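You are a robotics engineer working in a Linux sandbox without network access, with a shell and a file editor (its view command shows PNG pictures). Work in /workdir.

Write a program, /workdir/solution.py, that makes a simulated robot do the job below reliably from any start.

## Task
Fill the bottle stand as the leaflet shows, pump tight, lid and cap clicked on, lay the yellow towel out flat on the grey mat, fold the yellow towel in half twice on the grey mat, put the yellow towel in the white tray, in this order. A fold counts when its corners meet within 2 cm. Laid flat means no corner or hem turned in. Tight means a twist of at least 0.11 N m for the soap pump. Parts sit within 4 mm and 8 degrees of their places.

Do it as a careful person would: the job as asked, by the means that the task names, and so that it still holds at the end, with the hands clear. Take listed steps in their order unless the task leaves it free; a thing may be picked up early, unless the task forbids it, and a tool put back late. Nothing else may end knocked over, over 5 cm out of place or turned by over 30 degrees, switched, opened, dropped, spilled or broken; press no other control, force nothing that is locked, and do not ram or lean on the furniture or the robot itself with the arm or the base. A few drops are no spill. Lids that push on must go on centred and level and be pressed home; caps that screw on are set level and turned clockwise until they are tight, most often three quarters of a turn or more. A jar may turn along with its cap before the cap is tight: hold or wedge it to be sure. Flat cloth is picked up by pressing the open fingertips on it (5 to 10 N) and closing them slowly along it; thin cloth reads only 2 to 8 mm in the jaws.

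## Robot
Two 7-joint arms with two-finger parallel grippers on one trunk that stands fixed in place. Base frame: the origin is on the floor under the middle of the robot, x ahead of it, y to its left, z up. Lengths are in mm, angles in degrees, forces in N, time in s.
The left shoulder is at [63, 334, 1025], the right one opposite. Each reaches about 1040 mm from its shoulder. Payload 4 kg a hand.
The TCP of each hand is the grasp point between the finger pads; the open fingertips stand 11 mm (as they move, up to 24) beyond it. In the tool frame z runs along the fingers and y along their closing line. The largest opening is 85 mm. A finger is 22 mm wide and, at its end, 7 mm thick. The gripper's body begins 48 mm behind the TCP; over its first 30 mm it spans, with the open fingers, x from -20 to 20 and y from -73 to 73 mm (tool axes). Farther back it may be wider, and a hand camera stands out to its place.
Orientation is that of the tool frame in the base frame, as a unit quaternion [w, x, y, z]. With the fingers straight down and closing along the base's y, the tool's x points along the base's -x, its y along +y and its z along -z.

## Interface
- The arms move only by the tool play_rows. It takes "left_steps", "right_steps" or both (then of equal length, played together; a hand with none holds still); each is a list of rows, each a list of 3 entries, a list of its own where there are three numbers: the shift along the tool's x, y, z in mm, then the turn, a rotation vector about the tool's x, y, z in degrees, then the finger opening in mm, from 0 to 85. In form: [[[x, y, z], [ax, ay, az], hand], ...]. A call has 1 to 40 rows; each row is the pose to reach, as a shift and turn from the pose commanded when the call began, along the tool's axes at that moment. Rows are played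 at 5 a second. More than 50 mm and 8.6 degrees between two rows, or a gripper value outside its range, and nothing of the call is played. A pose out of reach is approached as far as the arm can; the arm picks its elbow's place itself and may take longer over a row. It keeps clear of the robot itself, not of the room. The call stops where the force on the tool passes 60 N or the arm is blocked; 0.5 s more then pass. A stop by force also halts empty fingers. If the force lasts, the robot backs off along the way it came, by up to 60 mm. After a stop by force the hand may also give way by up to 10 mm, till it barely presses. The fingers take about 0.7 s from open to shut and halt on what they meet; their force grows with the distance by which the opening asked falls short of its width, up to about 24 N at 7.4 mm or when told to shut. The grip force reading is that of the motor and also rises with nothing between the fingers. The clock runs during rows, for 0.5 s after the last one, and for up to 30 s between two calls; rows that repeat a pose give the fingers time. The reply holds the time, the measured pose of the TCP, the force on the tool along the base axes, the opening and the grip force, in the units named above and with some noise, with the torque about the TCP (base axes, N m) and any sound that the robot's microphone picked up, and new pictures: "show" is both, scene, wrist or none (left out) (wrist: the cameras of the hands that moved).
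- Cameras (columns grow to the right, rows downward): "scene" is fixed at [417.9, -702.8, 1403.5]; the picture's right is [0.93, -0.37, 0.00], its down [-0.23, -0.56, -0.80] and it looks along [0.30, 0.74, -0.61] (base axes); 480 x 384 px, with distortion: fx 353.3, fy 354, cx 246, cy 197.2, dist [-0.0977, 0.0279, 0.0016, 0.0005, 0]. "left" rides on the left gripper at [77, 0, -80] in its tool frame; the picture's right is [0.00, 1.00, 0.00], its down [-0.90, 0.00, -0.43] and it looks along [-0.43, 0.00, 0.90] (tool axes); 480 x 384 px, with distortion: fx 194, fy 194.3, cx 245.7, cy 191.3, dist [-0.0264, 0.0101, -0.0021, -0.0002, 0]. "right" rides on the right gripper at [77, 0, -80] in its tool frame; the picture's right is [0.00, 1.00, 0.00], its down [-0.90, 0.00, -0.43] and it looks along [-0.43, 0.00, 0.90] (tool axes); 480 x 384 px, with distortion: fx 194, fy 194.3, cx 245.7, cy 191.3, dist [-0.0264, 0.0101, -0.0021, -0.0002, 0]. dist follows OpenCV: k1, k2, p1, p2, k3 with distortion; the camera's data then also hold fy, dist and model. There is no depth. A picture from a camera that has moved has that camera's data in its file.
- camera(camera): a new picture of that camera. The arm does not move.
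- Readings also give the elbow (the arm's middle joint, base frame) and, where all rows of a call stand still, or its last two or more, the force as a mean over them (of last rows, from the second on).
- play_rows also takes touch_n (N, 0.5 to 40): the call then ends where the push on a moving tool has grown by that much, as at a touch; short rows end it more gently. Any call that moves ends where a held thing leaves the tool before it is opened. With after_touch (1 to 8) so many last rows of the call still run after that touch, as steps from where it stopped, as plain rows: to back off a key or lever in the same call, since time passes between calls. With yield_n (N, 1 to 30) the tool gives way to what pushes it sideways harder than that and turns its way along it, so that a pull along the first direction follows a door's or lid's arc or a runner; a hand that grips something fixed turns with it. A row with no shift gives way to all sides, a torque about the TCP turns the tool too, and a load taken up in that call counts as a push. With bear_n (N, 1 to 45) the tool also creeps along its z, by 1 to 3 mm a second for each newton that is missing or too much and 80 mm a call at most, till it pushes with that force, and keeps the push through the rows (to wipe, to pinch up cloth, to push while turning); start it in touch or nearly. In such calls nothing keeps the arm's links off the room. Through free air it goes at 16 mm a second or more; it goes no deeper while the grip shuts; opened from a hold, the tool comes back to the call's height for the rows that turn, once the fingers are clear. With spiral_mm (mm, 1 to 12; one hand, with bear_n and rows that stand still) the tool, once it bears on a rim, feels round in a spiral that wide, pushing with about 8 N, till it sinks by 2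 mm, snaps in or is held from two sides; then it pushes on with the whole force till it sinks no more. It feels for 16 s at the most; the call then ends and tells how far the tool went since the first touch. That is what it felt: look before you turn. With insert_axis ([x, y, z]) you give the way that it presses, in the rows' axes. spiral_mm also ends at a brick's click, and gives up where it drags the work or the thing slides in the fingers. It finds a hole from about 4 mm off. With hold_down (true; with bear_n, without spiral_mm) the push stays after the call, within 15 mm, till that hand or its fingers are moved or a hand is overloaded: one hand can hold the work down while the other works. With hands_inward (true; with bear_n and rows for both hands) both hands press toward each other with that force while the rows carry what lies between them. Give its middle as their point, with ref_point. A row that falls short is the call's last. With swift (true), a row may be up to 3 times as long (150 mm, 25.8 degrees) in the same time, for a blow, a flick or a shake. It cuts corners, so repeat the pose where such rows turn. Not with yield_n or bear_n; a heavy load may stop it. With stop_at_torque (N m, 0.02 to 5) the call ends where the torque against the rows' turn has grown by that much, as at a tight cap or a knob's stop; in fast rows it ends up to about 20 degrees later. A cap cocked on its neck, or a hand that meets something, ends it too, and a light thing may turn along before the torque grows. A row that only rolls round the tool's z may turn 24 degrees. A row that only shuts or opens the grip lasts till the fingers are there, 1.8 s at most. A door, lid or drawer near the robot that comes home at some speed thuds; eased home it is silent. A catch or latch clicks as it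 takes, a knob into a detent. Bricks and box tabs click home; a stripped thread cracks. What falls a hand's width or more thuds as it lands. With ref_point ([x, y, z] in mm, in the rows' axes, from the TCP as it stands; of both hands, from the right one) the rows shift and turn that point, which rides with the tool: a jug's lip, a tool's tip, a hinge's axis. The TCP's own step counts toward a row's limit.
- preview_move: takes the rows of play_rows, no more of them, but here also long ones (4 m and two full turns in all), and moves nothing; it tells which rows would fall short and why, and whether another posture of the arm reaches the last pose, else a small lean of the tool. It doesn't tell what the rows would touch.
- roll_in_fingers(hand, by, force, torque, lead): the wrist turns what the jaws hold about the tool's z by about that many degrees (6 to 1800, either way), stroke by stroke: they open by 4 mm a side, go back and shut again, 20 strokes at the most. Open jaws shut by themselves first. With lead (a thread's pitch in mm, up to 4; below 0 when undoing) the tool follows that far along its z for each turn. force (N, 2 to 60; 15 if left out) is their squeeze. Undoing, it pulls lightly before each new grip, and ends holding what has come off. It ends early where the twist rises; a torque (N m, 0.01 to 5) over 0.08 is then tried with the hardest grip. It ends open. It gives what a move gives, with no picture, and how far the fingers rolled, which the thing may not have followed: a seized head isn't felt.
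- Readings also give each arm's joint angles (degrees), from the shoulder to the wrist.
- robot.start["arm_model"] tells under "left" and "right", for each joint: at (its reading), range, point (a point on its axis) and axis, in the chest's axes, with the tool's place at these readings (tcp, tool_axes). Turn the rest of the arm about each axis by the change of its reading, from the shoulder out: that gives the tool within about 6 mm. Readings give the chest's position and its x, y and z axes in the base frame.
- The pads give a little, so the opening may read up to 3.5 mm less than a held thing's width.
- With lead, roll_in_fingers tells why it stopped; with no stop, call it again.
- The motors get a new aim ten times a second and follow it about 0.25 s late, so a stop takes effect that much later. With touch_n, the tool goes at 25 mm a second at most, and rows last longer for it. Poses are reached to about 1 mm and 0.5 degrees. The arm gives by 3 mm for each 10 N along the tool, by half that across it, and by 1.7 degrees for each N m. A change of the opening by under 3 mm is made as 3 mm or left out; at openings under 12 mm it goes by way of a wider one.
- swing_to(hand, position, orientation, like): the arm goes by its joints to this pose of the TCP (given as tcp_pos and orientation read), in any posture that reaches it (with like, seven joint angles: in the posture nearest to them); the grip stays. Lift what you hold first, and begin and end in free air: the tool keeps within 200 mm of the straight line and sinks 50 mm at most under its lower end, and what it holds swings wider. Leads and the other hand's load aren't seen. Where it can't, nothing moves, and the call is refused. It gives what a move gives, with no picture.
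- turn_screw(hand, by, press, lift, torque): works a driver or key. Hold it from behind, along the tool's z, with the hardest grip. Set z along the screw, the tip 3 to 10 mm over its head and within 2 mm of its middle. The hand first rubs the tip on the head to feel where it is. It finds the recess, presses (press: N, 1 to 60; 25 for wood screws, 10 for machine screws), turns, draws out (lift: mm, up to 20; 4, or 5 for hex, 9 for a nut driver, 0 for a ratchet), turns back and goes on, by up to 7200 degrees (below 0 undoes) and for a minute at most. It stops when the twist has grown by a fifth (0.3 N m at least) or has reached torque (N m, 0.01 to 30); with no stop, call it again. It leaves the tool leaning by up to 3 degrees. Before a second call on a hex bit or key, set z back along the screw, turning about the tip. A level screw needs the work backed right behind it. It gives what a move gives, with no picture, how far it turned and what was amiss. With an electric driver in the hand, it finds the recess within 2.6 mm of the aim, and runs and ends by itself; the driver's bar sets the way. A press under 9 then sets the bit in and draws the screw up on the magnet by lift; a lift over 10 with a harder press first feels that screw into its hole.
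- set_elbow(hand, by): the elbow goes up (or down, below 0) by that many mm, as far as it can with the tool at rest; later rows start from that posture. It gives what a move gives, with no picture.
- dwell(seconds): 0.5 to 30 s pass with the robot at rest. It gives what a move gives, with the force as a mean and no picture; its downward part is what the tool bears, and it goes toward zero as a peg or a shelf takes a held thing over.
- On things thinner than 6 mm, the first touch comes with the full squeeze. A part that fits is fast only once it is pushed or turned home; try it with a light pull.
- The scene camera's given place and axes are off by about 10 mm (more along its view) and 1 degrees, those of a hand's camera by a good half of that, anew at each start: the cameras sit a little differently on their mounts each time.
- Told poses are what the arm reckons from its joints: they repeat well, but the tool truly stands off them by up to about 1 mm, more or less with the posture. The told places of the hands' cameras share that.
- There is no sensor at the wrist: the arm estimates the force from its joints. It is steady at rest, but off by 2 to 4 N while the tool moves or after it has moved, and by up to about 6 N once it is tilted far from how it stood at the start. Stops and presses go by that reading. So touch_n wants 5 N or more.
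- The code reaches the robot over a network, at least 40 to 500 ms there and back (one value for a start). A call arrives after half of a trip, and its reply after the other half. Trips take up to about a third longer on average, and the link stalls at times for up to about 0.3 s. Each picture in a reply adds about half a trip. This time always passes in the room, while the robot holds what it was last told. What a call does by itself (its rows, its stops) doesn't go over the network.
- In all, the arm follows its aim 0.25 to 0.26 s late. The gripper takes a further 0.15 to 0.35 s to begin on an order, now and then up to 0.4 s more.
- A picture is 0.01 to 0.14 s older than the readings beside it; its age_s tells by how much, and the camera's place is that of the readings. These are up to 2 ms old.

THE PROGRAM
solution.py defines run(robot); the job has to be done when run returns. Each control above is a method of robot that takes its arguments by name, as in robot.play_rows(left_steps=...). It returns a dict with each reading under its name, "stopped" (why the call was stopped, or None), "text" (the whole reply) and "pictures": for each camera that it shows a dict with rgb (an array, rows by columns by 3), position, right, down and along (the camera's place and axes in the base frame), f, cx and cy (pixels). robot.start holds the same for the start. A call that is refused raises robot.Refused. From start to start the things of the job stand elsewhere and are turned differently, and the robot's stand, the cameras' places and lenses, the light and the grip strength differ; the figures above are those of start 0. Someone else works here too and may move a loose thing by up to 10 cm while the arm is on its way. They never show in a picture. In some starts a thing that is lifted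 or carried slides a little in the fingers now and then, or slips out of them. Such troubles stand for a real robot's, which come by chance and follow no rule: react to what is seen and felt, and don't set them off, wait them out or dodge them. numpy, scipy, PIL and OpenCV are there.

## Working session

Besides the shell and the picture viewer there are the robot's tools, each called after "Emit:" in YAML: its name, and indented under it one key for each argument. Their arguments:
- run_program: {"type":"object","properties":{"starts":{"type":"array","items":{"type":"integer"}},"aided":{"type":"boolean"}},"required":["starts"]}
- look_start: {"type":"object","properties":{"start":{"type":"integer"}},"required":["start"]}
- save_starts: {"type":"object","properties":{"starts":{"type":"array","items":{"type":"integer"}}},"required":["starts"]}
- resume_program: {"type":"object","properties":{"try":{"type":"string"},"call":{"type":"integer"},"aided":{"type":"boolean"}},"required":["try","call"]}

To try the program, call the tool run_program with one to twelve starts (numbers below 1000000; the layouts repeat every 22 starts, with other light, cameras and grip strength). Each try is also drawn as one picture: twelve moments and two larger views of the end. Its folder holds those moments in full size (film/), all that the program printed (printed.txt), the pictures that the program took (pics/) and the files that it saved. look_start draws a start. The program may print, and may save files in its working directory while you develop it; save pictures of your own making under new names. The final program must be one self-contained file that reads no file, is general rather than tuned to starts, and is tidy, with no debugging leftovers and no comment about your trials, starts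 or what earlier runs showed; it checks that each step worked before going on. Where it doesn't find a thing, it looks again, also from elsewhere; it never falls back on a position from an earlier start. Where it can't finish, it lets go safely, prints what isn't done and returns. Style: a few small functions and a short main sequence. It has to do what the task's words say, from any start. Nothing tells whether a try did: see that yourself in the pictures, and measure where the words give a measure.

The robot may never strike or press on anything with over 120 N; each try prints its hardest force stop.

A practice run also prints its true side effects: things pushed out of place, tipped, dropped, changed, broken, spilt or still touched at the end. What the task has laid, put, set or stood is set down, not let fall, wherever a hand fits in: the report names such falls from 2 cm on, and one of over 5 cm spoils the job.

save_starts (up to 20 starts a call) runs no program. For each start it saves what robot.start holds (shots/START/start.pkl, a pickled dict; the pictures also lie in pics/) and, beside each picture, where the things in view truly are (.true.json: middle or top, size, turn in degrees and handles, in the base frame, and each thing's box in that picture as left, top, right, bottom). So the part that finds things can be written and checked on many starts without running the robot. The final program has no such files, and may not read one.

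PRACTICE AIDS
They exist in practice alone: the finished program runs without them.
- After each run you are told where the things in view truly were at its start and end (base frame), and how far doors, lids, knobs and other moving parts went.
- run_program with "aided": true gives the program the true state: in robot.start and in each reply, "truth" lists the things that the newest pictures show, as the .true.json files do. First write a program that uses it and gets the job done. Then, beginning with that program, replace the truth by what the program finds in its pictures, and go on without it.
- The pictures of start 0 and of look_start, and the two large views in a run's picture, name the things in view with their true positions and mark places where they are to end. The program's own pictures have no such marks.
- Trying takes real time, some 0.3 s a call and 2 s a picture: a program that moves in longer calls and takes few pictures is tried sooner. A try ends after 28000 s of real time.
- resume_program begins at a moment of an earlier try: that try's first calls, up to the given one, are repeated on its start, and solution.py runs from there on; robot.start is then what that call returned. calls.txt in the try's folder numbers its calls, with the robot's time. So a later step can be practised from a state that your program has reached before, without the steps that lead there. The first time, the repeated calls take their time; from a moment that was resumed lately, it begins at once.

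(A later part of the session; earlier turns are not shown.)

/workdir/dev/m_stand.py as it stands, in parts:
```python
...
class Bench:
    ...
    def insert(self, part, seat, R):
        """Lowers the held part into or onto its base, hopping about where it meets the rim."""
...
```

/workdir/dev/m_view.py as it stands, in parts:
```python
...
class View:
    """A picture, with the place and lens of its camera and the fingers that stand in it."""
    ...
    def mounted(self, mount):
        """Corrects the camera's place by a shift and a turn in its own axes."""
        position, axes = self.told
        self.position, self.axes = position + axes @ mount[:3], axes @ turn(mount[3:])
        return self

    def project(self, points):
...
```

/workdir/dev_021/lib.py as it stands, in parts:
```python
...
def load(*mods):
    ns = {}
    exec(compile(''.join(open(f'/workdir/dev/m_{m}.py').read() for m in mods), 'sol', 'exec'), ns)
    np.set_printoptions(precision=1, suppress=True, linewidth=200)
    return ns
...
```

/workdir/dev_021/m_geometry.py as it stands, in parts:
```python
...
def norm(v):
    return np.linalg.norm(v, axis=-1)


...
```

```bash
cd /workdir; cat tools/fa.py; python3 tools/fa.py 022 F2,F3 | cut -c1-220; python3 - <<'E'
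import pickle
d=pickle.load(open('/workdir/runs/022_start13/v/093_right.pkl','rb')) if __import__('os').path.exists('/workdir/runs/022_start13/v/093_right.pkl') else pickle.load(open('/workdir/runs/022_start13/v/093_left.pkl','rb'))
print([t for t in d['truth'] if 'towel' in t['name']])
E
```

```text
import sys,json,glob,numpy as np
run=sys.argv[1]; tags=sys.argv[2].split(',')
f=lambda c:str(np.asarray(c).round().astype(int).tolist()).replace(' ','')
R={}
for p in glob.glob(f'/workdir/runs/{run}_start*/log.txt'):
    st=p.split('start')[1].split('/')[0]; w=held=''
    for l in open(p):
        if l.startswith('PINCH'): w='/'.join(x.split(': ')[1] for x in l.strip()[7:-1].split(', '))
        if l[:3] in ('F1 ','F2 ','F3 '): R.setdefault(l[:2],[]).append((json.loads(l[3:]),st,w))
for tag in tags:
    for d,st,w in sorted(R.get(tag,[]),key=lambda r:(r[0]['v'],r[1],r[0]['n'])):
        b,a=np.array(d['before']),np.array(d['after']); h=f"{d['v']} {st}:{d['n']} w{w}"
        if tag=='F1': print(h,'len',f([b[1,1]-b[0,1],b[3,1]-b[2,1],b[0,0]-b[2,0],b[1,0]-b[3,0]]),'res',f(a[2:]-a[:2]),'fix',f((a-b)[:2,:2]))
        if tag=='F2': print(h,'S',d['spread'],'pre',f([b[1]-b[0],b[2]-b[3]])[:],'res',f(a[1:]-a[0]),'base',f((a-b)[0,:2]),'seen',f(d['seen']))
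        if tag=='F3': print(h,'' if d['ok'] else 'MISS',d['spread'],f((b[1:]-b[0])[:,:2]),'d',f(((a[1:]-a[0])-(b[1:]-b[0]))[:,:2]),'z',f(a[:,2]),'off',f(d['off']),'top',int(d['top']-744),f(d['size']))
A 0:126 w8.6 S 21 pre [[10,-4,14],[0,-7,9]] res [[11,-1,9],[14,-8,21],[-4,4,27]] base [3,0] seen [[9,10],[1,-145],[-152,-146],[-160,5]]
A 14:109 w6.1 S 15 pre [[1,0,12],[8,1,9]] res [[2,1,6],[12,-10,13],[0,-9,18]] base [-6,2] seen [[7,-5],[-18,-152],[-153,-150],[-151,7]]
A 16:127 w6.3 S 18 pre [[5,-4,14],[10,9,7]] res [[5,-3,11],[14,-13,11],[-3,-12,23]] base [-5,3] seen [[8,-1],[-3,-151],[-159,-142],[-161,1]]
A 2:127 w10.8 S 21 pre [[-1,-2,16],[13,14,12]] res [[0,2,7],[4,5,18],[-12,-9,21]] base [4,-1] seen [[5,2],[0,-149],[-152,-154],[-154,-6]]
A 7:136 w8.1 S 15 pre [[1,7,12],[9,1,13]] res [[2,9,6],[8,6,13],[-7,8,18]] base [4,-2] seen [[1,1],[-4,-146],[-158,-143],[-152,11]]
B 13:91 w6.5 S 10 pre [[8,-1,14],[15,12,10]] res [[9,1,7],[3,9,15],[-1,0,25]] base [0,-1] seen [[-2,8],[-2,-146],[-155,-146],[-161,6]]
B 3:108 w6.6 S 18 pre [[5,-4,14],[7,-2,13]] res [[6,-2,10],[7,-9,22],[-9,0,28]] base [1,-1] seen [[-11,12],[5,-143],[-155,-143],[-160,8]]
B 5:124 w6.8 S 27 pre [[0,0,13],[0,1,7]] res [[1,4,6],[0,4,19],[-25,11,20]] base [2,-1] seen [[-1,15],[-1,-146],[-155,-146],[-165,9]]
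B 8:109 w6.0 S 13 pre [[2,2,13],[8,4,10]] res [[3,2,7],[5,-4,14],[-8,-6,20]] base [-2,2] seen [[-2,0],[-10,-155],[-157,-150],[-149,12]]
as 0:141 w10.8  [21, 55] [[10,-2],[13,-9],[-4,3]] d [[16,-38],[27,-30],[32,-28]] z [3,9,13,23] off [-5,1] top 38 [177,155,161,150]
as 14:148 w15.6 MISS [24, 24] [[8,3],[16,-4],[-1,13]] d [[0,0],[0,0],[0,0]] z [3,15,19,30] off [8,-2] top 51 [155,150,123,161]
as 14:232 w15.6 MISS [24, 24] [[8,3],[16,-4],[-1,13]] d [[0,0],[0,0],[0,0]] z [3,15,19,30] off [8,-2] top 51 [155,150,125,162]
au 14:190 w15.6 MISS [24, 24] [[8,3],[16,-4],[-1,13]] d [[0,0],[0,0],[0,0]] z [3,15,19,30] off [8,-2] top 51 [155,150,125,162]
au 2:142 w8.4  [21, 63] [[0,2],[4,5],[-12,-9]] d [[54,-23],[58,-20],[62,-10]] z [4,4,13,16] off [-11,22] top 40 [171,146,175,163]
au 5:172 w16.0 MISS [47, 47] [[1,7],[1,11],[-28,38]] d [[0,0],[0,0],[-1,0]] z [3,8,13,4] off [-8,-6] top 46 [147,140,171,169]
au 8:169 w9.2  [25, 113] [[-12,16],[-7,17],[-19,17]] d [[9,0],[117,-5],[121,3]] z [2,4,10,7] off [-22,-36] top 52 [206,223,164,196]
bs 14:160 w15.6 MISS [24, 24] [[8,3],[16,-4],[-1,13]] d [[0,0],[0,0],[0,0]] z [3,15,19,30] off [8,-2] top 51 [154,150,125,162]
bs 3:123 w11.5  [18, 209] [[6,-3],[7,-10],[-9,0]] d [[4,-1],[196,-44],[195,-35]] z [3,13,9,15] off [-15,-43] top 34 [259,209,187,188]
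bs 5:192 w16.0 MISS [47, 47] [[1,7],[1,11],[-28,38]] d [[0,0],[0,0],[0,0]] z [3,8,13,4] off [-8,-6] top 46 [149,143,169,167]
bu 13:106 w13.5  [10, 31] [[9,1],[3,8],[-1,0]] d [[-2,11],[16,15],[22,23]] z [3,15,14,24] off [-2,25] top 51 [135,143,159,164]
bu 14:202 w15.6 MISS [24, 24] [[8,3],[16,-4],[-1,13]] d [[0,0],[0,0],[0,0]] z [3,15,19,30] off [8,-2] top 51 [154,149,124,162]
cs 14:172 w15.6 MISS [24, 24] [[8,3],[16,-4],[-1,13]] d [[0,0],[0,0],[0,0]] z [3,15,19,30] off [8,-2] top 51 [155,150,123,161]
cs 16:142 w13.3  [18, 14] [[5,-2],[14,-12],[-3,-12]] d [[-3,3],[-4,1],[4,8]] z [5,16,16,22] off [-11,8] top 30 [162,151,152,145]
cs 5:164 w16.0  [33, 47] [[1,6],[3,10],[-24,24]] d [[0,1],[-2,1],[-4,14]] z [3,8,13,4] off [-8,-6] top 46 [155,143,164,166]
cu 14:130 w15.6 MISS [24, 24] [[8,3],[16,-4],[-1,13]] d [[0,0],[0,0],[0,0]] z [3,15,19,30] off [8,-2] top 51 [154,149,124,161]
cu 14:214 w15.6 MISS [24, 24] [[8,3],[16,-4],[-1,13]] d [[0,0],[0,0],[0,0]] z [3,15,19,30] off [8,-2] top 51 [155,149,124,161]
ds 14:196 w15.6 MISS [24, 24] [[8,3],[16,-4],[-1,13]] d [[0,0],[0,0],[0,0]] z [3,15,19,30] off [8,-2] top 51 [155,150,124,161]
ds 16:172 w12.9  [45, 67] [[11,44],[24,32],[13,37]] d [[34,-15],[39,-8],[38,-12]] z [3,6,24,35] off [4,11] top 50 [140,138,138,160]
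ds 8:124 w7.1  [13, 11] [[3,3],[6,-3],[-7,-6]] d [[-2,3],[0,12],[4,16]] z [3,8,23,30] off [2,11] top 55 [146,130,142,164]
du 14:154 w15.6 MISS [24, 24] [[8,3],[16,-4],[-1,13]] d [[0,0],[0,0],[0,0]] z [3,15,19,30] off [8,-2] top 51 [154,150,123,160]
du 5:147 w16.4 MISS [33, 33] [[2,6],[5,9],[-18,28]] d [[-1,0],[-2,1],[-6,-4]] z [3,9,14,13] off [-3,13] top 47 [145,142,158,154]
du 7:151 w7.5  [15, 116] [[2,9],[8,6],[-7,8]] d [[113,-29],[106,-13],[117,-6]] z [3,6,11,14] off [-16,5] top 43 [229,159,197,169]
es 13:121 w25.7  [31, 58] [[7,12],[19,23],[21,23]] d [[1,12],[28,11],[25,7]] z [17,26,36,45] off [2,4] top 58 [122,155,159,162]
es 14:124 w15.6  [15, 24] [[2,1],[13,-9],[1,-9]] d [[6,2],[3,5],[-2,22]] z [3,15,19,30] off [8,-2] top 51 [151,150,129,159]
es 14:208 w15.6 MISS [24, 24] [[8,3],[16,-4],[-1,13]] d [[0,0],[0,0],[0,0]] z [3,15,19,30] off [8,-2] top 51 [155,150,124,162]
es 5:178 w16.0 MISS [47, 47] [[1,7],[1,11],[-29,38]] d [[0,0],[0,0],[1,0]] z [3,8,13,4] off [-8,-6] top 46 [149,144,169,166]
eu 14:166 w15.6 MISS [24, 24] [[8,3],[16,-4],[-1,13]] d [[0,0],[0,0],[0,0]] z [3,15,19,30] off [8,-2] top 51 [155,150,124,162]
eu 8:139 w18.1  [11, 21] [[1,6],[6,9],[-3,10]] d [[-3,13],[-5,10],[-4,10]] z [10,15,27,33] off [6,4] top 65 [137,118,152,160]
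fs 14:136 w15.6 MISS [24, 24] [[8,3],[16,-4],[-1,13]] d [[0,0],[0,0],[0,0]] z [3,15,19,30] off [8,-2] top 51 [155,151,124,161]
fs 14:220 w15.6 MISS [24, 24] [[8,3],[16,-4],[-1,13]] d [[0,0],[0,0],[0,0]] z [3,15,19,30] off [8,-2] top 51 [155,150,125,161]
fs 5:141 w16.4  [27, 33] [[1,4],[0,4],[-25,12]] d [[1,2],[5,5],[7,16]] z [3,9,14,13] off [-3,13] top 47 [159,150,156,157]
fs 8:154 w20.0  [21, 25] [[-2,19],[1,19],[-7,20]] d [[-10,-3],[-8,-2],[-12,-3]] z [3,3,12,14] off [1,2] top 55 [138,145,161,152]
fu 14:178 w15.6 MISS [24, 24] [[8,3],[16,-4],[-1,13]] d [[0,0],[0,0],[0,0]] z [3,15,19,30] off [8,-2] top 51 [155,150,124,161]
gs 14:184 w15.6 MISS [24, 24] [[8,3],[16,-4],[-1,13]] d [[0,0],[0,0],[0,0]] z [3,15,19,30] off [8,-2] top 51 [156,150,123,161]
gu 14:142 w15.6 MISS [24, 24] [[8,3],[16,-4],[-1,13]] d [[0,0],[0,0],[0,0]] z [3,15,19,30] off [8,-2] top 51 [155,151,123,160]
gu 14:226 w15.6 MISS [24, 24] [[8,3],[16,-4],[-1,13]] d [[0,0],[0,0],[0,0]] z [3,15,19,30] off [8,-2] top 51 [155,150,125,162]
gu 16:157 w17.8  [14, 45] [[2,1],[10,-11],[1,-4]] d [[9,43],[14,43],[12,41]] z [5,6,15,21] off [11,6] top 43 [158,135,147,156]
gu 5:184 w16.0 MISS [47, 47] [[1,7],[1,11],[-28,38]] d [[0,0],[0,0],[0,0]] z [3,8,13,4] off [-8,-6] top 46 [148,142,170,168]
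[{'name': 'yellow towel', 'centre': [763.0, 184.0, 756.0], 'corners': [[836.0, 109.0, 759.0], [834.0, 264.0, 762.0], [680.0, 254.0, 750.0], [693.0, 100.0, 755.0]], 'top_z': 782.0, 'own_corners': [[834.0, 264.0, 762.0], [826.0, 259.0, 772.0], [826.0, 260.0, 747.0], [826.0, 269.0, 754.0]], 'lies_open': 0.27}]
```

```bash
cd /workdir; cat tools/zoom.py | head -30; ls runs/022_start16/v runs/022_start8/v | tr '\n' ' '; python3 - <<'E'
import pickle,glob,cv2,numpy as np
ims=[]
for s,n in ((16,129),(16,144),(8,111),(13,93),(0,128),(14,111)):
    f=glob.glob(f'/workdir/runs/022_start{s}/v/{n:03d}_*.pkl')[0]; d=pickle.load(open(f,'rb'))
    im=d['pic']['rgb']; ims.append(im)
cv2.imwrite('/workdir/viz/a.png',np.vstack([np.hstack(ims[:3]),np.hstack(ims[3:])])[...,::-1])
E
```

```text
import sys,pickle,cv2,numpy as np
# zoom.py out cols half size RUN start:pic ...   crops round the towel's true centre
out,cols,half,size,run=sys.argv[1],int(sys.argv[2]),float(sys.argv[3]),int(sys.argv[4]),sys.argv[5]
import glob
tiles=[]
for a in sys.argv[6:]:
    s,n=a.split(':'); f=glob.glob(f'runs/{run}_start{s}/v/{int(n):03d}_*.pkl')[0]
    d=pickle.load(open(f,'rb')); p=d['pic']; t=[t for t in d['truth'] if 'towel' in t['name']]
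    c=np.array(t[0]['centre'] if t else (715,90,750.)); A=np.array([p[k] for k in ('right','down','along')])
    l=A@(c-np.array(p['position'])); px=np.array([p['cx'],p['cy']])+p['f']*l[:2]/l[2]; h=half/l[2]*p['f']
    M=np.array([[size/2/h,0,size/2-px[0]*size/2/h],[0,size/2/h,size*0.375-px[1]*size/2/h]])
    im=cv2.warpAffine(np.ascontiguousarray(p['rgb'][...,::-1]),M,(size,size*3//4),flags=cv2.INTER_CUBIC)
    cv2.putText(im,a,(4,14),0,0.5,(0,0,255),1); tiles.append(im)
while len(tiles)%cols: tiles.append(np.zeros_like(tiles[0]))
cv2.imwrite(out,np.vstack([np.hstack(tiles[i:i+cols]) for i in range(0,len(tiles),cols)]))
runs/022_start16/v: 004_right.pkl 006_right.pkl 008_right.pkl 010_right.pkl 012_right.pkl 018_left.pkl 020_left.pkl 022_left.pkl 024_left.pkl 026_left.pkl 032_right.pkl 034_right.pkl 036_right.pkl 038_right.pkl 048_left.pkl 050_left.pkl 065_left.pkl 067_left.pkl 069_left.pkl 071_right.pkl 073_left.pkl 075_right.pkl 083_scene.pkl 085_scene.pkl 090_left.pkl 092_left.pkl 094_left.pkl 096_left.pkl 102_scene.pkl 103_scene.pkl 108_left.pkl 110_left.pkl 112_left.pkl 114_left.pkl 119_scene.pkl 121_scene.pkl 125_left.pkl 127_left.pkl 129_left.pkl 134_scene.pkl 136_scene.pkl 140_left.pkl 142_left.pkl 144_left.pkl 149_scene.pkl 151_scene.pkl 155_left.pkl 157_left.pkl 159_left.pkl 164_scene.pkl 166_scene.pkl 170_left.pkl 172_left.pkl 174_left.pkl 176_left.pkl 184_left.pkl 186_left.pkl 194_left.pkl 196_left.pkl  runs/022_start8/v: 004_right.pkl 006_right.pkl 008_right.pkl 010_right.pkl 012_right.pkl 018_left.pkl 020_left.pkl 022_left.pkl 024_left.pkl 026_left.pkl 032_right.pkl 034_right.pkl 036_right.pkl 038_right.pkl 048_left.pkl 050_left.pkl 065_left.pkl 067_left.pkl 069_left.pkl 071_right.pkl 073_left.pkl 075_right.pkl 083_scene.pkl 085_scene.pkl 090_left.pkl 092_left.pkl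 094_left.pkl 096_left.pkl 101_scene.pkl 103_scene.pkl 107_left.pkl 109_left.pkl 111_left.pkl 116_scene.pkl 118_scene.pkl 122_left.pkl 124_left.pkl 126_left.pkl 131_scene.pkl 133_scene.pkl 137_left.pkl 139_left.pkl 141_left.pkl 146_scene.pkl 148_scene.pkl 152_left.pkl 154_left.pkl 156_left.pkl 161_scene.pkl 163_scene.pkl 167_left.pkl 169_left.pkl 171_left.pkl 173_left.pkl 185_left.pkl 187_left.pkl 
```

View /workdir/viz/a.png

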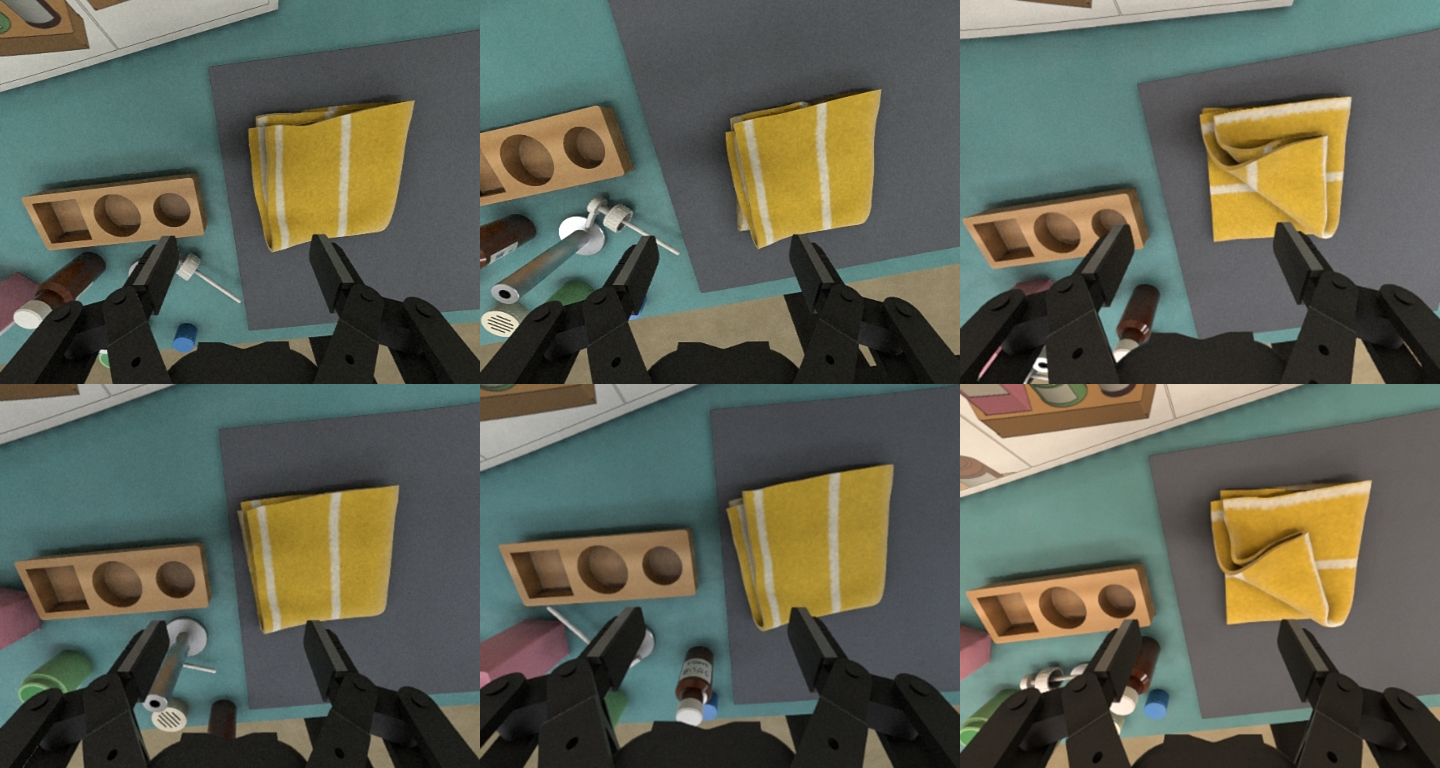

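```bash
cd /workdir; python3 tools/fa.py 021 F2 | cut -c1-150; grep -h '^TRIAL' runs/021_start*/log.txt | cut -c1-200 | sort -k4 | awk '{$1=$2=$3="";print}' | sort | uniq -c | head -20
```

```text
A 5:102 w7.6 S 31 pre [[0,11,14],[12,27,10]] res [[0,13,8],[5,5,13],[-3,-18,23]] base [-1,1] seen [[6,2],[-3,-153],[-156,-145],[-158,0]]
A 5:266 w8.8 S 15 pre [[-2,3,15],[8,13,4]] res [[-1,6,10],[-10,9,18],[-15,1,21]] base [0,0] seen [[-3,10],[9,-140],[-149,-153],[-152,-1]]
C 14:103 w6.8 S 22 pre [[3,4,9],[12,9,10]] res [[3,3,6],[-9,0,12],[-14,-11,18]] base [-13,3] seen [[-15,1],[-10,-155],[-153,-159],[-165,-2]]
C 16:292 w7.3 S 26 pre [[0,6,6],[7,11,4]] res [[2,6,6],[-4,2,18],[-22,-4,26]] base [16,-4] seen [[13,0],[8,-146],[-151,-142],[-145,8]]
D 16:105 w6.3 S 22 pre [[5,0,11],[15,12,17]] res [[5,2,6],[0,-3,12],[0,-21,19]] base [2,0] seen [[-1,7],[8,-144],[-152,-143],[-153,4]]
D 2:169 w7.7 S 27 pre [[1,10,15],[18,19,12]] res [[2,13,7],[4,8,13],[1,-15,19]] base [0,-1] seen [[1,7],[-1,-142],[-154,-146],[-149,4]]
D 2:294 w6.4 S 263 pre [[19,6,-2],[4,4,6]] res [[15,2,0],[6,24,16],[-249,15,14]] base [13,0] seen [[-6,6],[-3,-198],[-181,-171],[-233,-1]]
D 21:86 w6.2 S 26 pre [[14,-10,8],[17,10,6]] res [[14,-11,5],[-5,6,12],[-10,1,31]] base [4,-1] seen [[4,7],[-6,-152],[-158,-148],[-161,7]]
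D 7:119 w6.7 S 15 pre [[7,-3,10],[17,-1,6]] res [[7,0,6],[13,-7,16],[-1,-1,19]] base [2,-1] seen [[10,6],[1,-139],[-151,-144],[-159,9]]
      3    {'end1': 16, 'open1': 24, 'mode1': 'retreat', 'end2': 28, 'open2': 44, 'mode2': 'up', 'lean2': 11, 'along2': 50, 'v1': 'A', 'v2': 'B', 'twice': 0, 'moves': []}
      1    {'end1': 16, 'open1': 24, 'mode1': 'retreat', 'end2': 8, 'open2': 54, 'mode2': 'pinned', 'lean2': 11, 'along2': 50, 'v1': 'A', 'v2': 'C', 'twice': 0, 'moves': []}
      1    {'end1': 16, 'open1': 24, 'mode1': 'retreat', 'end2': 8, 'open2': 54, 'mode2': 'pinned', 'lean2': 11, 'along2': 50, 'v1': 'A', 'v2': 'C', 'twice': 3, 'moves': ['drag', 'deep', 'pin', 'co
      1    {'end1': 16, 'open1': 24, 'mode1': 'retreat', 'end2': 8, 'open2': 54, 'mode2': 'pinned', 'lean2': 11, 'along2': 50, 'v1': 'A', 'v2': 'C', 'twice': 3, 'moves': ['pin', 'wipe', 'hang', 'edg
      1    {'end1': 16, 'open1': 44, 'mode1': 'up', 'end2': 26, 'open2': 34, 'mode2': 'retreat', 'lean2': 9, 'along2': 45, 'v1': 'B', 'v2': 'D', 'twice': 3, 'moves': ['deep', 'hang', 'wipe', 'edge']
      1    {'end1': 16, 'open1': 44, 'mode1': 'up', 'end2': 28, 'open2': 44, 'mode2': 'up', 'lean2': 11, 'along2': 50, 'v1': 'B', 'v2': 'B', 'twice': 0, 'moves': []}
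      2    {'end1': 16, 'open1': 44, 'mode1': 'up', 'end2': 8, 'open2': 54, 'mode2': 'pinned', 'lean2': 11, 'along2': 50, 'v1': 'B', 'v2': 'C', 'twice': 0, 'moves': []}
      1    {'end1': 16, 'open1': 44, 'mode1': 'up', 'end2': 8, 'open2': 54, 'mode2': 'pinned', 'lean2': 11, 'along2': 50, 'v1': 'B', 'v2': 'C', 'twice': 3, 'moves': ['hang', 'wipe', 'deep', 'edge']}
      1    {'end1': 26, 'open1': 30, 'mode1': 'retreat', 'end2': 20, 'open2': 28, 'mode2': 'retreat', 'lean2': 7, 'along2': 70, 'v1': 'D', 'v2': 'A', 'twice': 0, 'moves': []}
      1    {'end1': 26, 'open1': 30, 'mode1': 'retreat', 'end2': 20, 'open2': 28, 'mode2': 'retreat', 'lean2': 7, 'along2': 70, 'v1': 'D', 'v2': 'A', 'twice': 3, 'moves': ['drag', 'deep', 'pin', 'co
      1    {'end1': 26, 'open1': 30, 'mode1': 'retreat', 'end2': 20, 'open2': 28, 'mode2': 'retreat', 'lean2': 7, 'along2': 70, 'v1': 'D', 'v2': 'A', 'twice': 3, 'moves': ['wipe', 'hang', 'drag', '
      3    {'end1': 26, 'open1': 30, 'mode1': 'retreat', 'end2': 26, 'open2': 34, 'mode2': 'retreat', 'lean2': 9, 'along2': 45, 'v1': 'D', 'v2': 'D', 'twice': 0, 'moves': []}
      1    {'end1': 26, 'open1': 30, 'mode1': 'retreat', 'end2': 28, 'open2': 44, 'mode2': 'up', 'lean2': 11, 'along2': 50, 'v1': 'D', 'v2': 'B', 'twice': 3, 'moves': ['drag', 'wipe', 'edge', 'hang
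      1    {'end1': 3, 'open1': 50, 'mode1': 'pinned', 'end2': 20, 'open2': 28, 'mode2': 'retreat', 'lean2': 7, 'along2': 70, 'v1': 'C', 'v2': 'A', 'twice': 3, 'moves': ['deep', 'hang', 'wipe', 'ed
      1    {'end1': 3, 'open1': 50, 'mode1': 'pinned', 'end2': 20, 'open2': 28, 'mode2': 'retreat', 'lean2': 7, 'along2': 70, 'v1': 'C', 'v2': 'A', 'twice': 3, 'moves': ['drag', 'wipe', 'edge', 'han
      1    {'end1': 3, 'open1': 50, 'mode1': 'pinned', 'end2': 26, 'open2': 34, 'mode2': 'retreat', 'lean2': 9, 'along2': 45, 'v1': 'C', 'v2': 'D', 'twice': 0, 'moves': []}
      1    {'end1': 3, 'open1': 50, 'mode1': 'pinned', 'end2': 26, 'open2': 34, 'mode2': 'retreat', 'lean2': 9, 'along2': 45, 'v1': 'C', 'v2': 'D', 'twice': 3, 'moves': ['hang', 'wipe', 'deep', 'ed
      1    {'end1': 3, 'open1': 50, 'mode1': 'pinned', 'end2': 26, 'open2': 34, 'mode2': 'retreat', 'lean2': 9, 'along2': 45, 'v1': 'C', 'v2': 'D', 'twice': 3, 'moves': ['wipe', 'hang', 'drag', 'edg
      2    {'end1': 3, 'open1': 50, 'mode1': 'pinned', 'end2': 8, 'open2': 54, 'mode2': 'pinned', 'lean2': 11, 'along2': 50, 'v1': 'C', 'v2': 'C', 'twice': 0, 'moves': []}
```

```bash
cd /workdir; python3 tools/zoom.py viz/a.png 5 135 280 021 5:102 5:266 14:103 16:292 16:105 2:169 21:86 7:119 2:294 5:100; python3 tools/zoom.py viz/b.png 5 135 280 022 2:129 7:138 3:110 5:127 16:144 5:143 5:167 8:156 14:126 13:108; python3 -c "
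import cv2,numpy as np
cv2.imwrite('viz/a.png',np.vstack([cv2.imread('viz/a.png'),cv2.imread('viz/b.png')]))"
```

```text
(no output)
```

View /workdir/viz/a.png

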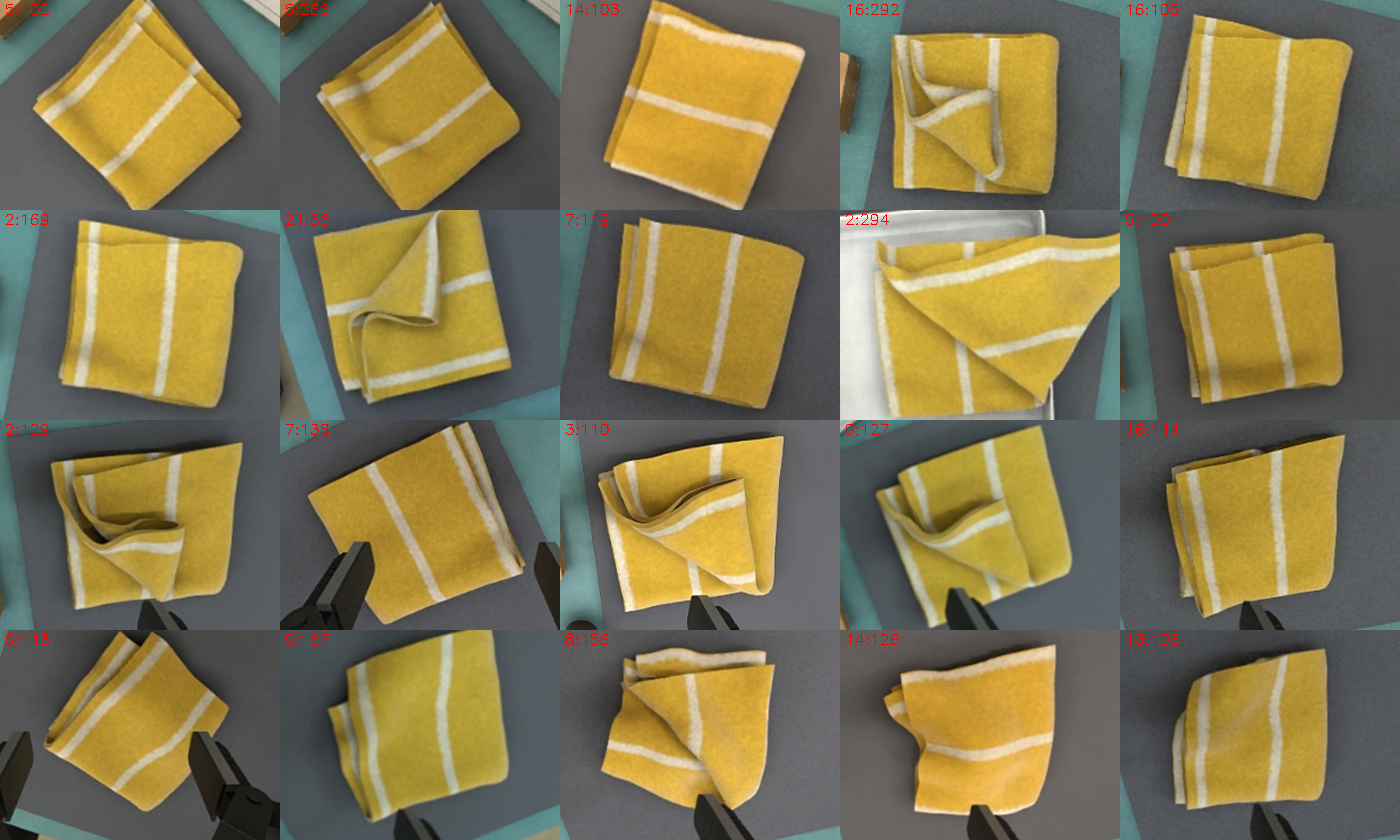

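```bash
cd /workdir; cat > tools/cz.py <<'E'
import sys,pickle,cv2,glob,numpy as np
# cz.py out cols half size RUN start:pic ...   crops round the towel's own corners, with the true corners marked
sys.path.insert(0,'/workdir'); import solution as S
out,cols,half,size,run=sys.argv[1],int(sys.argv[2]),float(sys.argv[3]),int(sys.argv[4]),sys.argv[5]
tiles=[]
for a in sys.argv[6:]:
    s,n=a.split(':'); f=glob.glob(f'runs/{run}_start{s}/v/{int(n):03d}_*.pkl')[0]
    d=pickle.load(open(f,'rb')); v=S.View(d['pic']).mounted(d['mount']); c=np.array([t for t in d['truth'] if 'towel' in t['name']][0]['own_corners'])
    c=c[np.argsort(c[:,2])]; m=np.median(c,0); px=v.project(m); h=half/np.linalg.norm(m-v.position)*v.focus[0]; k=size/2/h
    M=np.array([[k,0,size/2-px[0]*k],[0,k,size/2-px[1]*k]])
    im=cv2.warpAffine(np.ascontiguousarray(d['pic']['rgb'][...,::-1]),M,(size,size),flags=cv2.INTER_CUBIC)
    for q,col in zip(v.project(c),((255,0,0),(255,255,0),(0,200,0),(0,0,255))): cv2.circle(im,tuple(int(x) for x in M@np.r_[q,1]),2,col,-1)
    cv2.putText(im,a,(4,14),0,0.5,(0,0,255),1); tiles.append(im)
while len(tiles)%cols: tiles.append(np.zeros_like(tiles[0]))
cv2.imwrite(out,np.vstack([np.hstack(tiles[i:i+cols]) for i in range(0,len(tiles),cols)]))
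E
python3 tools/cz.py viz/a.png 5 55 280 022 16:129 16:144 13:93 0:128 8:111 14:111 2:129 7:138 3:110 5:127 13:108 8:126 8:141 14:126 5:143
```

```text
(no output)
```

View /workdir/viz/a.png

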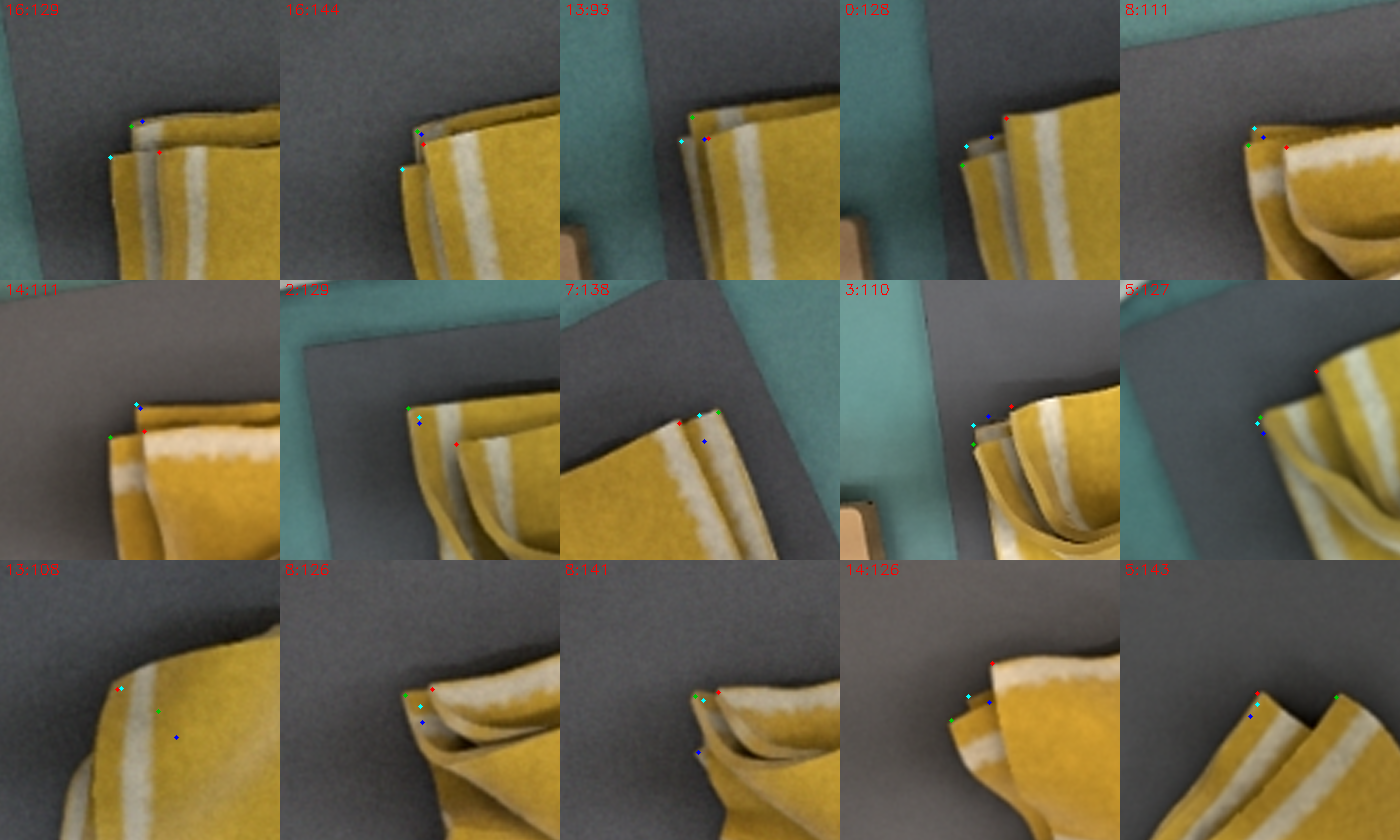

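```bash
cd /workdir; python3 - <<'E'
import cv2,numpy as np
im=cv2.imread('viz/a.png').astype(np.float32)
out=[]
r=im[...,2]
for y in range(0,840,280):
    row=[]
    for x in range(0,1400,280):
        t=r[y:y+280,x:x+280]; m=np.percentile(t,90); row.append(np.clip((t/m-0.55)/0.55,0,1)*255)
    out.append(np.hstack(row))
cv2.imwrite('viz/b.png',np.vstack(out))
E
```

```text
[ WARN:0@0.108] global loadsave.cpp:1063 imwrite_ Unsupported depth image for selected encoder is fallbacked to CV_8U.
```

View /workdir/viz/b.png

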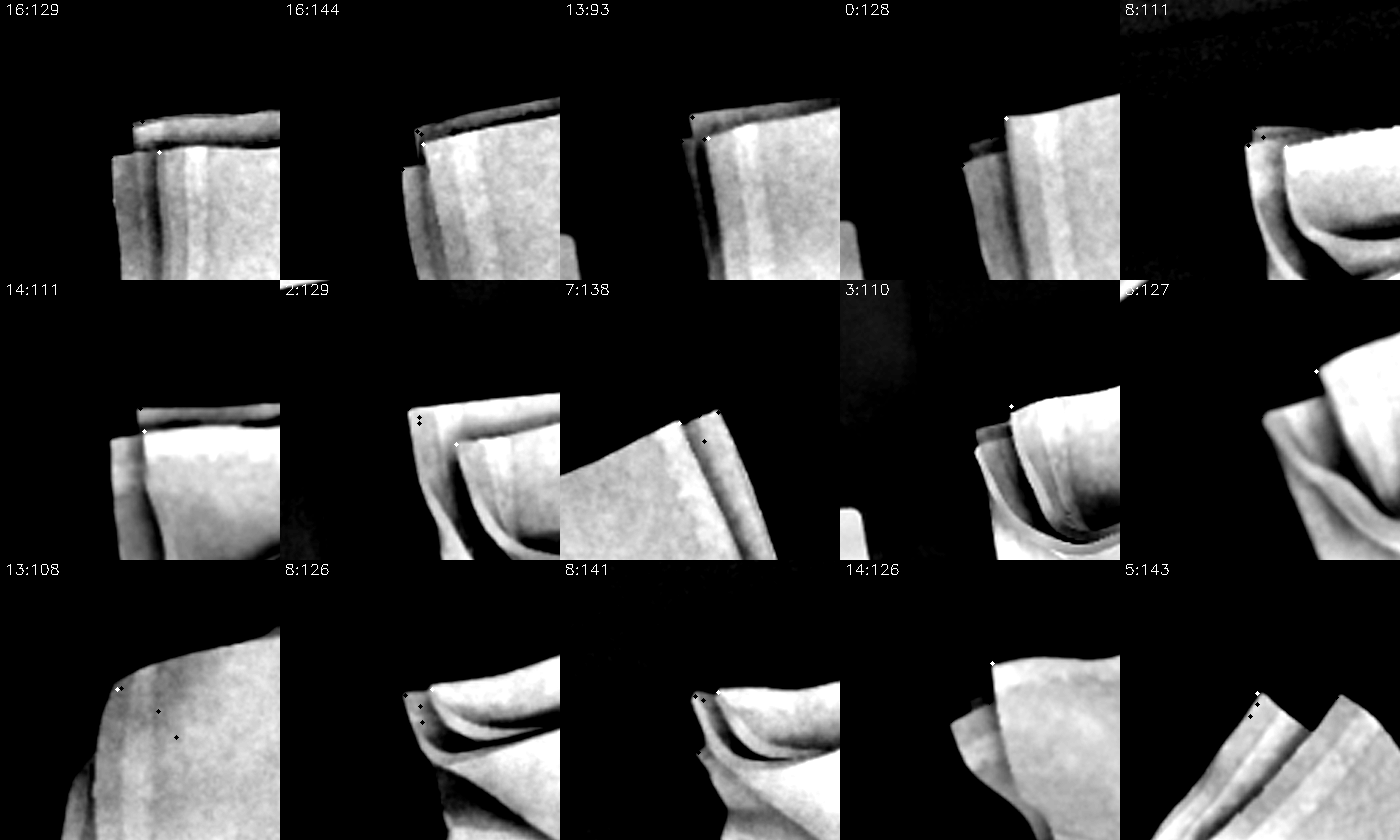

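```bash
cd /workdir; grep -E 'PLAN|short by|TROUBLE|PINCH|SEEN|HELD|STRETCH' runs/022_start21/log.txt | cut -c1-620 | head -32
```

```text
SEEN 28 0.36 0.38 [[386, -865], [368, -952], [582, -913], [446, -743]] [(0.77, 0), (0.65, 62), (0.38, 1), (-0.09, 50), (-0.63, 106)]
PLAN drag 1.01 0.4 [[447.0, -743.0]] [('right', -49, False, [479.0, -328.0, 777.0])]
PINCH {'right': 3.9}
HELD {'right': (3.9, [-0.4, -0.1, 2.3])}
SEEN 39 0.97 0.99 [[272, -494], [469, -708], [684, -483], [488, -273]] [(0.91, 1), (0.88, 0), (0.87, 2), (0.84, 5)]
PLAN fold 0.02 -135.38 [('left', -45, 12, 25), ('right', -45, 0, 0)]
PINCH {'left': 2.3, 'right': 5.1}
HELD {'left': (2.3, [-1.7, 0.7, 0.8]), 'right': (5.1, [0.1, 0.4, 2.6])}
#59 t=126.4 rt=318 play_rows {} | l n=5 p=[301.7, -472.7, 818.5] w=43.7 gf=0.0 F=[-1.1, 0.8, 1.4] Tz=0.14 q=[71, 74, -22, 28, 32, 57, -41] | r n=5 p=[479.4, -665.9, 821.4] w=44.5 gf=0.0 F=[-0.1, -0.2, 1.1] Tz=-0.18 q=[-27, 45, 20, 86, -18, 53, 8] >> left hand out of reach, approached as far as the arm can: row 3 (row 3: the arm would meet the other arm; short by 7.0 mm and 0.0 degrees)
TROUBLE a move stopped: out of reach
#60 t=127.3 rt=320 play_rows {'swift': True} | l n=17 p=[301.8, -472.5, 818.2] w=43.7 gf=0.0 F=[-1.2, 0.9, 0.9] Tz=0.16 q=[71, 74, -22, 28, 32, 57, -41] >> left hand out of reach, approached as far as the arm can: row 1 (row 1: the arm would meet the other arm; short by 57.0 mm and 2.0 degrees)
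#61 t=128.9 rt=322 play_rows {} | l n=5 p=[301.8, -472.5, 818.1] w=85.0 gf=0.0 F=[-1.2, 0.9, 1.0] Tz=0.14 q=[71, 74, -22, 28, 32, 57, -41] >> left hand out of reach, approached as far as the arm can: row 1 (row 1: the arm would meet the other arm; short by 35.0 mm and 1.0 degrees)
SEEN 67 0.52 0.53 [[273, -493], [476, -708], [449, -709], [267, -482]] [(0.86, 154), (0.82, 137), (0.76, 7), (-0.25, 6)]
PLAN lay 2.15 0.28 [[260.0, -478.0], [443.0, -706.0]] [('left', 84, False, [303.0, -501.0, 776.0]), ('right', -51, True, [489.0, -675.0, 775.0])]
PINCH {'left': 5.5, 'right': 4.3}
#75 t=165.4 rt=444 play_rows {} | l n=17 p=[324.0, -457.8, 836.4] w=5.5 gf=25.8 F=[0.7, -2.6, 0.4] Tz=0.08 q=[69, 70, -1, 29, -6, 58, -152] | r n=17 p=[495.0, -638.8, 847.2] w=4.3 gf=37.0 F=[-4.0, 2.7, 0.3] Tz=-0.15 q=[-26, 42, 17, 85, -13, 56, -4] >> left hand out of reach, approached as far as the arm can: row 3 (row 3: the arm would meet the other arm; short by 12.0 mm and 1.0 degrees)
TROUBLE a move stopped: out of reach
SEEN 83 0.5 0.51 [[259, -483], [450, -695], [473, -675], [264, -488]] [(0.9, 155), (0.82, 122), (0.73, 0), (0.57, 4)]
PLAN lay 2.17 0.26 [[259.0, -483.0], [454.0, -697.0]] [('left', 87, False, [304.0, -502.0, 776.0]), ('right', -48, True, [488.0, -674.0, 775.0])]
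PINCH {'left': 5.1, 'right': 0.0}
SEEN 97 0.51 0.52 [[244, -485], [450, -693], [471, -672], [267, -485]] [(0.78, 125), (0.76, 2), (0.73, 4), (0.67, 143)]
PLAN lay 2.34 0.25 [[246.0, -485.0], [452.0, -696.0]] [('left', -91, False, [302.0, -500.0, 776.0]), ('right', -46, True, [491.0, -677.0, 775.0])]
PINCH {'left': 4.7, 'right': 3.1}
HELD {'left': (4.7, [4.1, -4.8, -1.4]), 'right': (3.1, [-7.5, 5.0, 0.2])}
STRETCH 24.01 True [[1.0, -0.0, 0.0], [-1.0, 6.0, -1.0]] [[4.5, -2.8, 1.0], [-4.7, 3.0, 1.0]]
HELD {'left': (4.7, [1.7, -0.4, 4.8]), 'right': (3.1, [-3.6, 2.6, 4.4])}
SEEN 114 0.48 0.48 [[261, -503], [382, -565], [464, -708], [266, -510]] [(0.85, 143), (0.82, 3), (0.56, 4), (0.04, 131)]
PLAN lay 2.29 0.27 [[259.0, -507.0], [467.0, -710.0]] [('left', -89, False, [304.0, -502.0, 776.0]), ('right', -44, True, [489.0, -675.0, 775.0])]
PINCH {'left': 8.2, 'right': 3.1}
SEEN 128 0.48 0.49 [[255, -507], [379, -567], [465, -702], [256, -512]] [(0.65, 1), (0.64, 3), (0.38, 147), (0.02, 130)]
PLAN lay 2.28 0.27 [[254.0, -508.0], [468.0, -700.0]] [('left', -87, False, [305.0, -503.0, 776.0]), ('right', -42, True, [488.0, -674.0, 775.0])]
PINCH {'left': 7.0, 'right': 4.7}
```

```bash
cd /workdir; for r in 019 020 021 022; do for f in runs/${r}_start*/log.txt; do awk -v f=$f '/bear_n/{match($0,/bear_n.: [0-9.]+/); b=substr($0,RSTART+9,RLENGTH-9)} /^PINCH/{ if (b+0<8) printf "%s F%s %s\n", substr(f,6,11), b, $3}' $f; done; done | tr '\n' ';' | cut -c1-2500; echo; cat tools/tw.py | head -30; for s in 0 3 2 7 13; do echo == $s; grep -E '^(PLAN (lay|drag)|PINCH|SEEN|TRIAL|TROUBLE)' runs/022_start$s/log.txt | awk '{if($1=="SEEN")printf "[%s] ",$3; else if($1=="PLAN")printf "%s ",$2; else if($1=="PINCH"){gsub(/[^0-9. ]/,"");printf "w%s ",$0} else printf "\n%s %s %s: ",$1,$2,$3}'; echo; done
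```

```text
021_start0/ F5 10.8};021_start0/ F5 10.8};021_start0/ F4 11.5};021_start0/ F7 10.8};021_start0/ F5 7.9};021_start0/ F5 10.1};021_start0/ F4 10.8};021_start0/ F7 10.4};021_start18 F5 0.0};021_start18 F5 8.8};021_start18 F4 10.3};021_start18 F7 10.3};021_start2/ F5 14.1};021_start2/ F5 16.1};021_start2/ F4 5.3};021_start3/ F5 5.6};021_start3/ F5 0.0};021_start3/ F5 0.0};021_start3/ F4 7.3};021_start3/ F7 10.1};021_start5/ F5 6.8};021_start5/ F5 4.3};021_start8/ F5 9.7};021_start8/ F5 11.2};021_start8/ F4 10.8};021_start8/ F7 9.9};021_start8/ F5 8.0};021_start8/ F5 9.9};021_start8/ F4 10.8};021_start8/ F7 10.4};

import sys, re, json
run = sys.argv[1]
for st in sys.argv[2:]:
    out = []
    for l in open(f'/workdir/runs/{run}_start{st}/log.txt'):
        w = l.split()
        if not w: continue
        if w[0] == 'TRIAL': out.append(f'\n T{w[1]}@{float(w[2]):.0f}')
        elif w[0] == 'SEEN': out.append(f'[{w[1]}:{w[2]}]')
        elif w[0] == 'PLAN' and w[1] in ('lay','drag','fold','tray'): out.append(w[1][0].upper())
        elif w[0] == 'PINCH': out.append('(' + ','.join(re.findall(r'[\d.]+', l)) + ')')
        elif w[0] == 'TROUBLE': out.append('!' + ' '.join(w[1:])[-18:] + '!')
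        elif w[0][:6] == 'UNFOLD': out.append('U' + w[0][-1] + ''.join(w[1:3]).replace('.0',''))
        elif w[0] in ('F1', 'F2', 'F3'):
            d = json.loads(l[3:]); out.append(f"{w[0]}{d.get('v','')}={d.get('spread','')}".replace(' ', ''))
        elif w[0].startswith('Traceback'): out.append('CRASH')
    print('==', st, ' '.join(out).replace('] ',']').replace(' (','(').replace(' [','['))
== 0

TRIAL 1 73.1: [0.39] drag w  4.3 [0.95] w  4.3  4.7 [0.51] w  4.7 
TROUBLE the fingers: [0.51] w  5.8 
TROUBLE the fingers: [0.5] w  8.6 [0.27] w  10.8 [0.29] 
TRIAL 2 275.2: [0.29] drag w  14.0 [0.3] drag w  9.4 [0.3] drag w  8.6 
TROUBLE a move: 
TRIAL 3 352.2: [0.34] drag w  4.3 [0.51] drag w  4.0 [0.42] 
== 3

TRIAL 1 70.8: [0.4] drag w  3.8 [0.96] w  3.8  3.8 [0.51] w  3.5 
TROUBLE the fingers: [0.5] w  6.6 [0.26] w  11.5 [0.32] 
TRIAL 2 224.2: [0.32] drag w  7.7 [0.32] lay w  5.2  0.0 [0.33] lay w  6.3  4.5 [0.4] lay w  4.9  3.5 [0.42] lay w  3.8  4.5 [0.98] 
== 2

TRIAL 1 70.2: [0.35] drag w  6.8 [0.6] lay w  5.9  4.4 [0.91] lay w  4.4  5.9 [0.99] w  5.9  4.4 [0.5] w  10.8 [0.26] w  8.4 [0.3] 
TRIAL 2 301.4: [0.3] drag w  7.7 [0.29] drag w  8.4 [0.3] drag w  8.8 [0.25] drag w  4.4 [0.31] 
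== 7

TRIAL 1 82.1: [0.36] drag w  0.0 [0.35] drag w  4.3 [0.77] lay w  4.3  3.5 [0.98] lay w  4.9  4.3 [0.99] w  6.4  4.3 [0.51] w  8.1 [0.27] w  7.5 [0.27] 
TRIAL 2 353.9: [0.27] lay w  10.7  3.2 [0.27] lay w  9.3  4.9 [0.27] 
== 13

TRIAL 1 76.2: [0.37] drag w  7.3 [0.97] w  4.3  5.9 [0.51] w  6.5 [0.27] w  13.5 [0.24] w  25.7 [0.21] 
TRIAL 2 246.8: [0.21] drag w  6.5 [0.32] drag w  2.4 [0.58] drag w  5.7 [0.44] drag w  5.1 [0.3] lay w  5.9  8.4 [0.3] 
```

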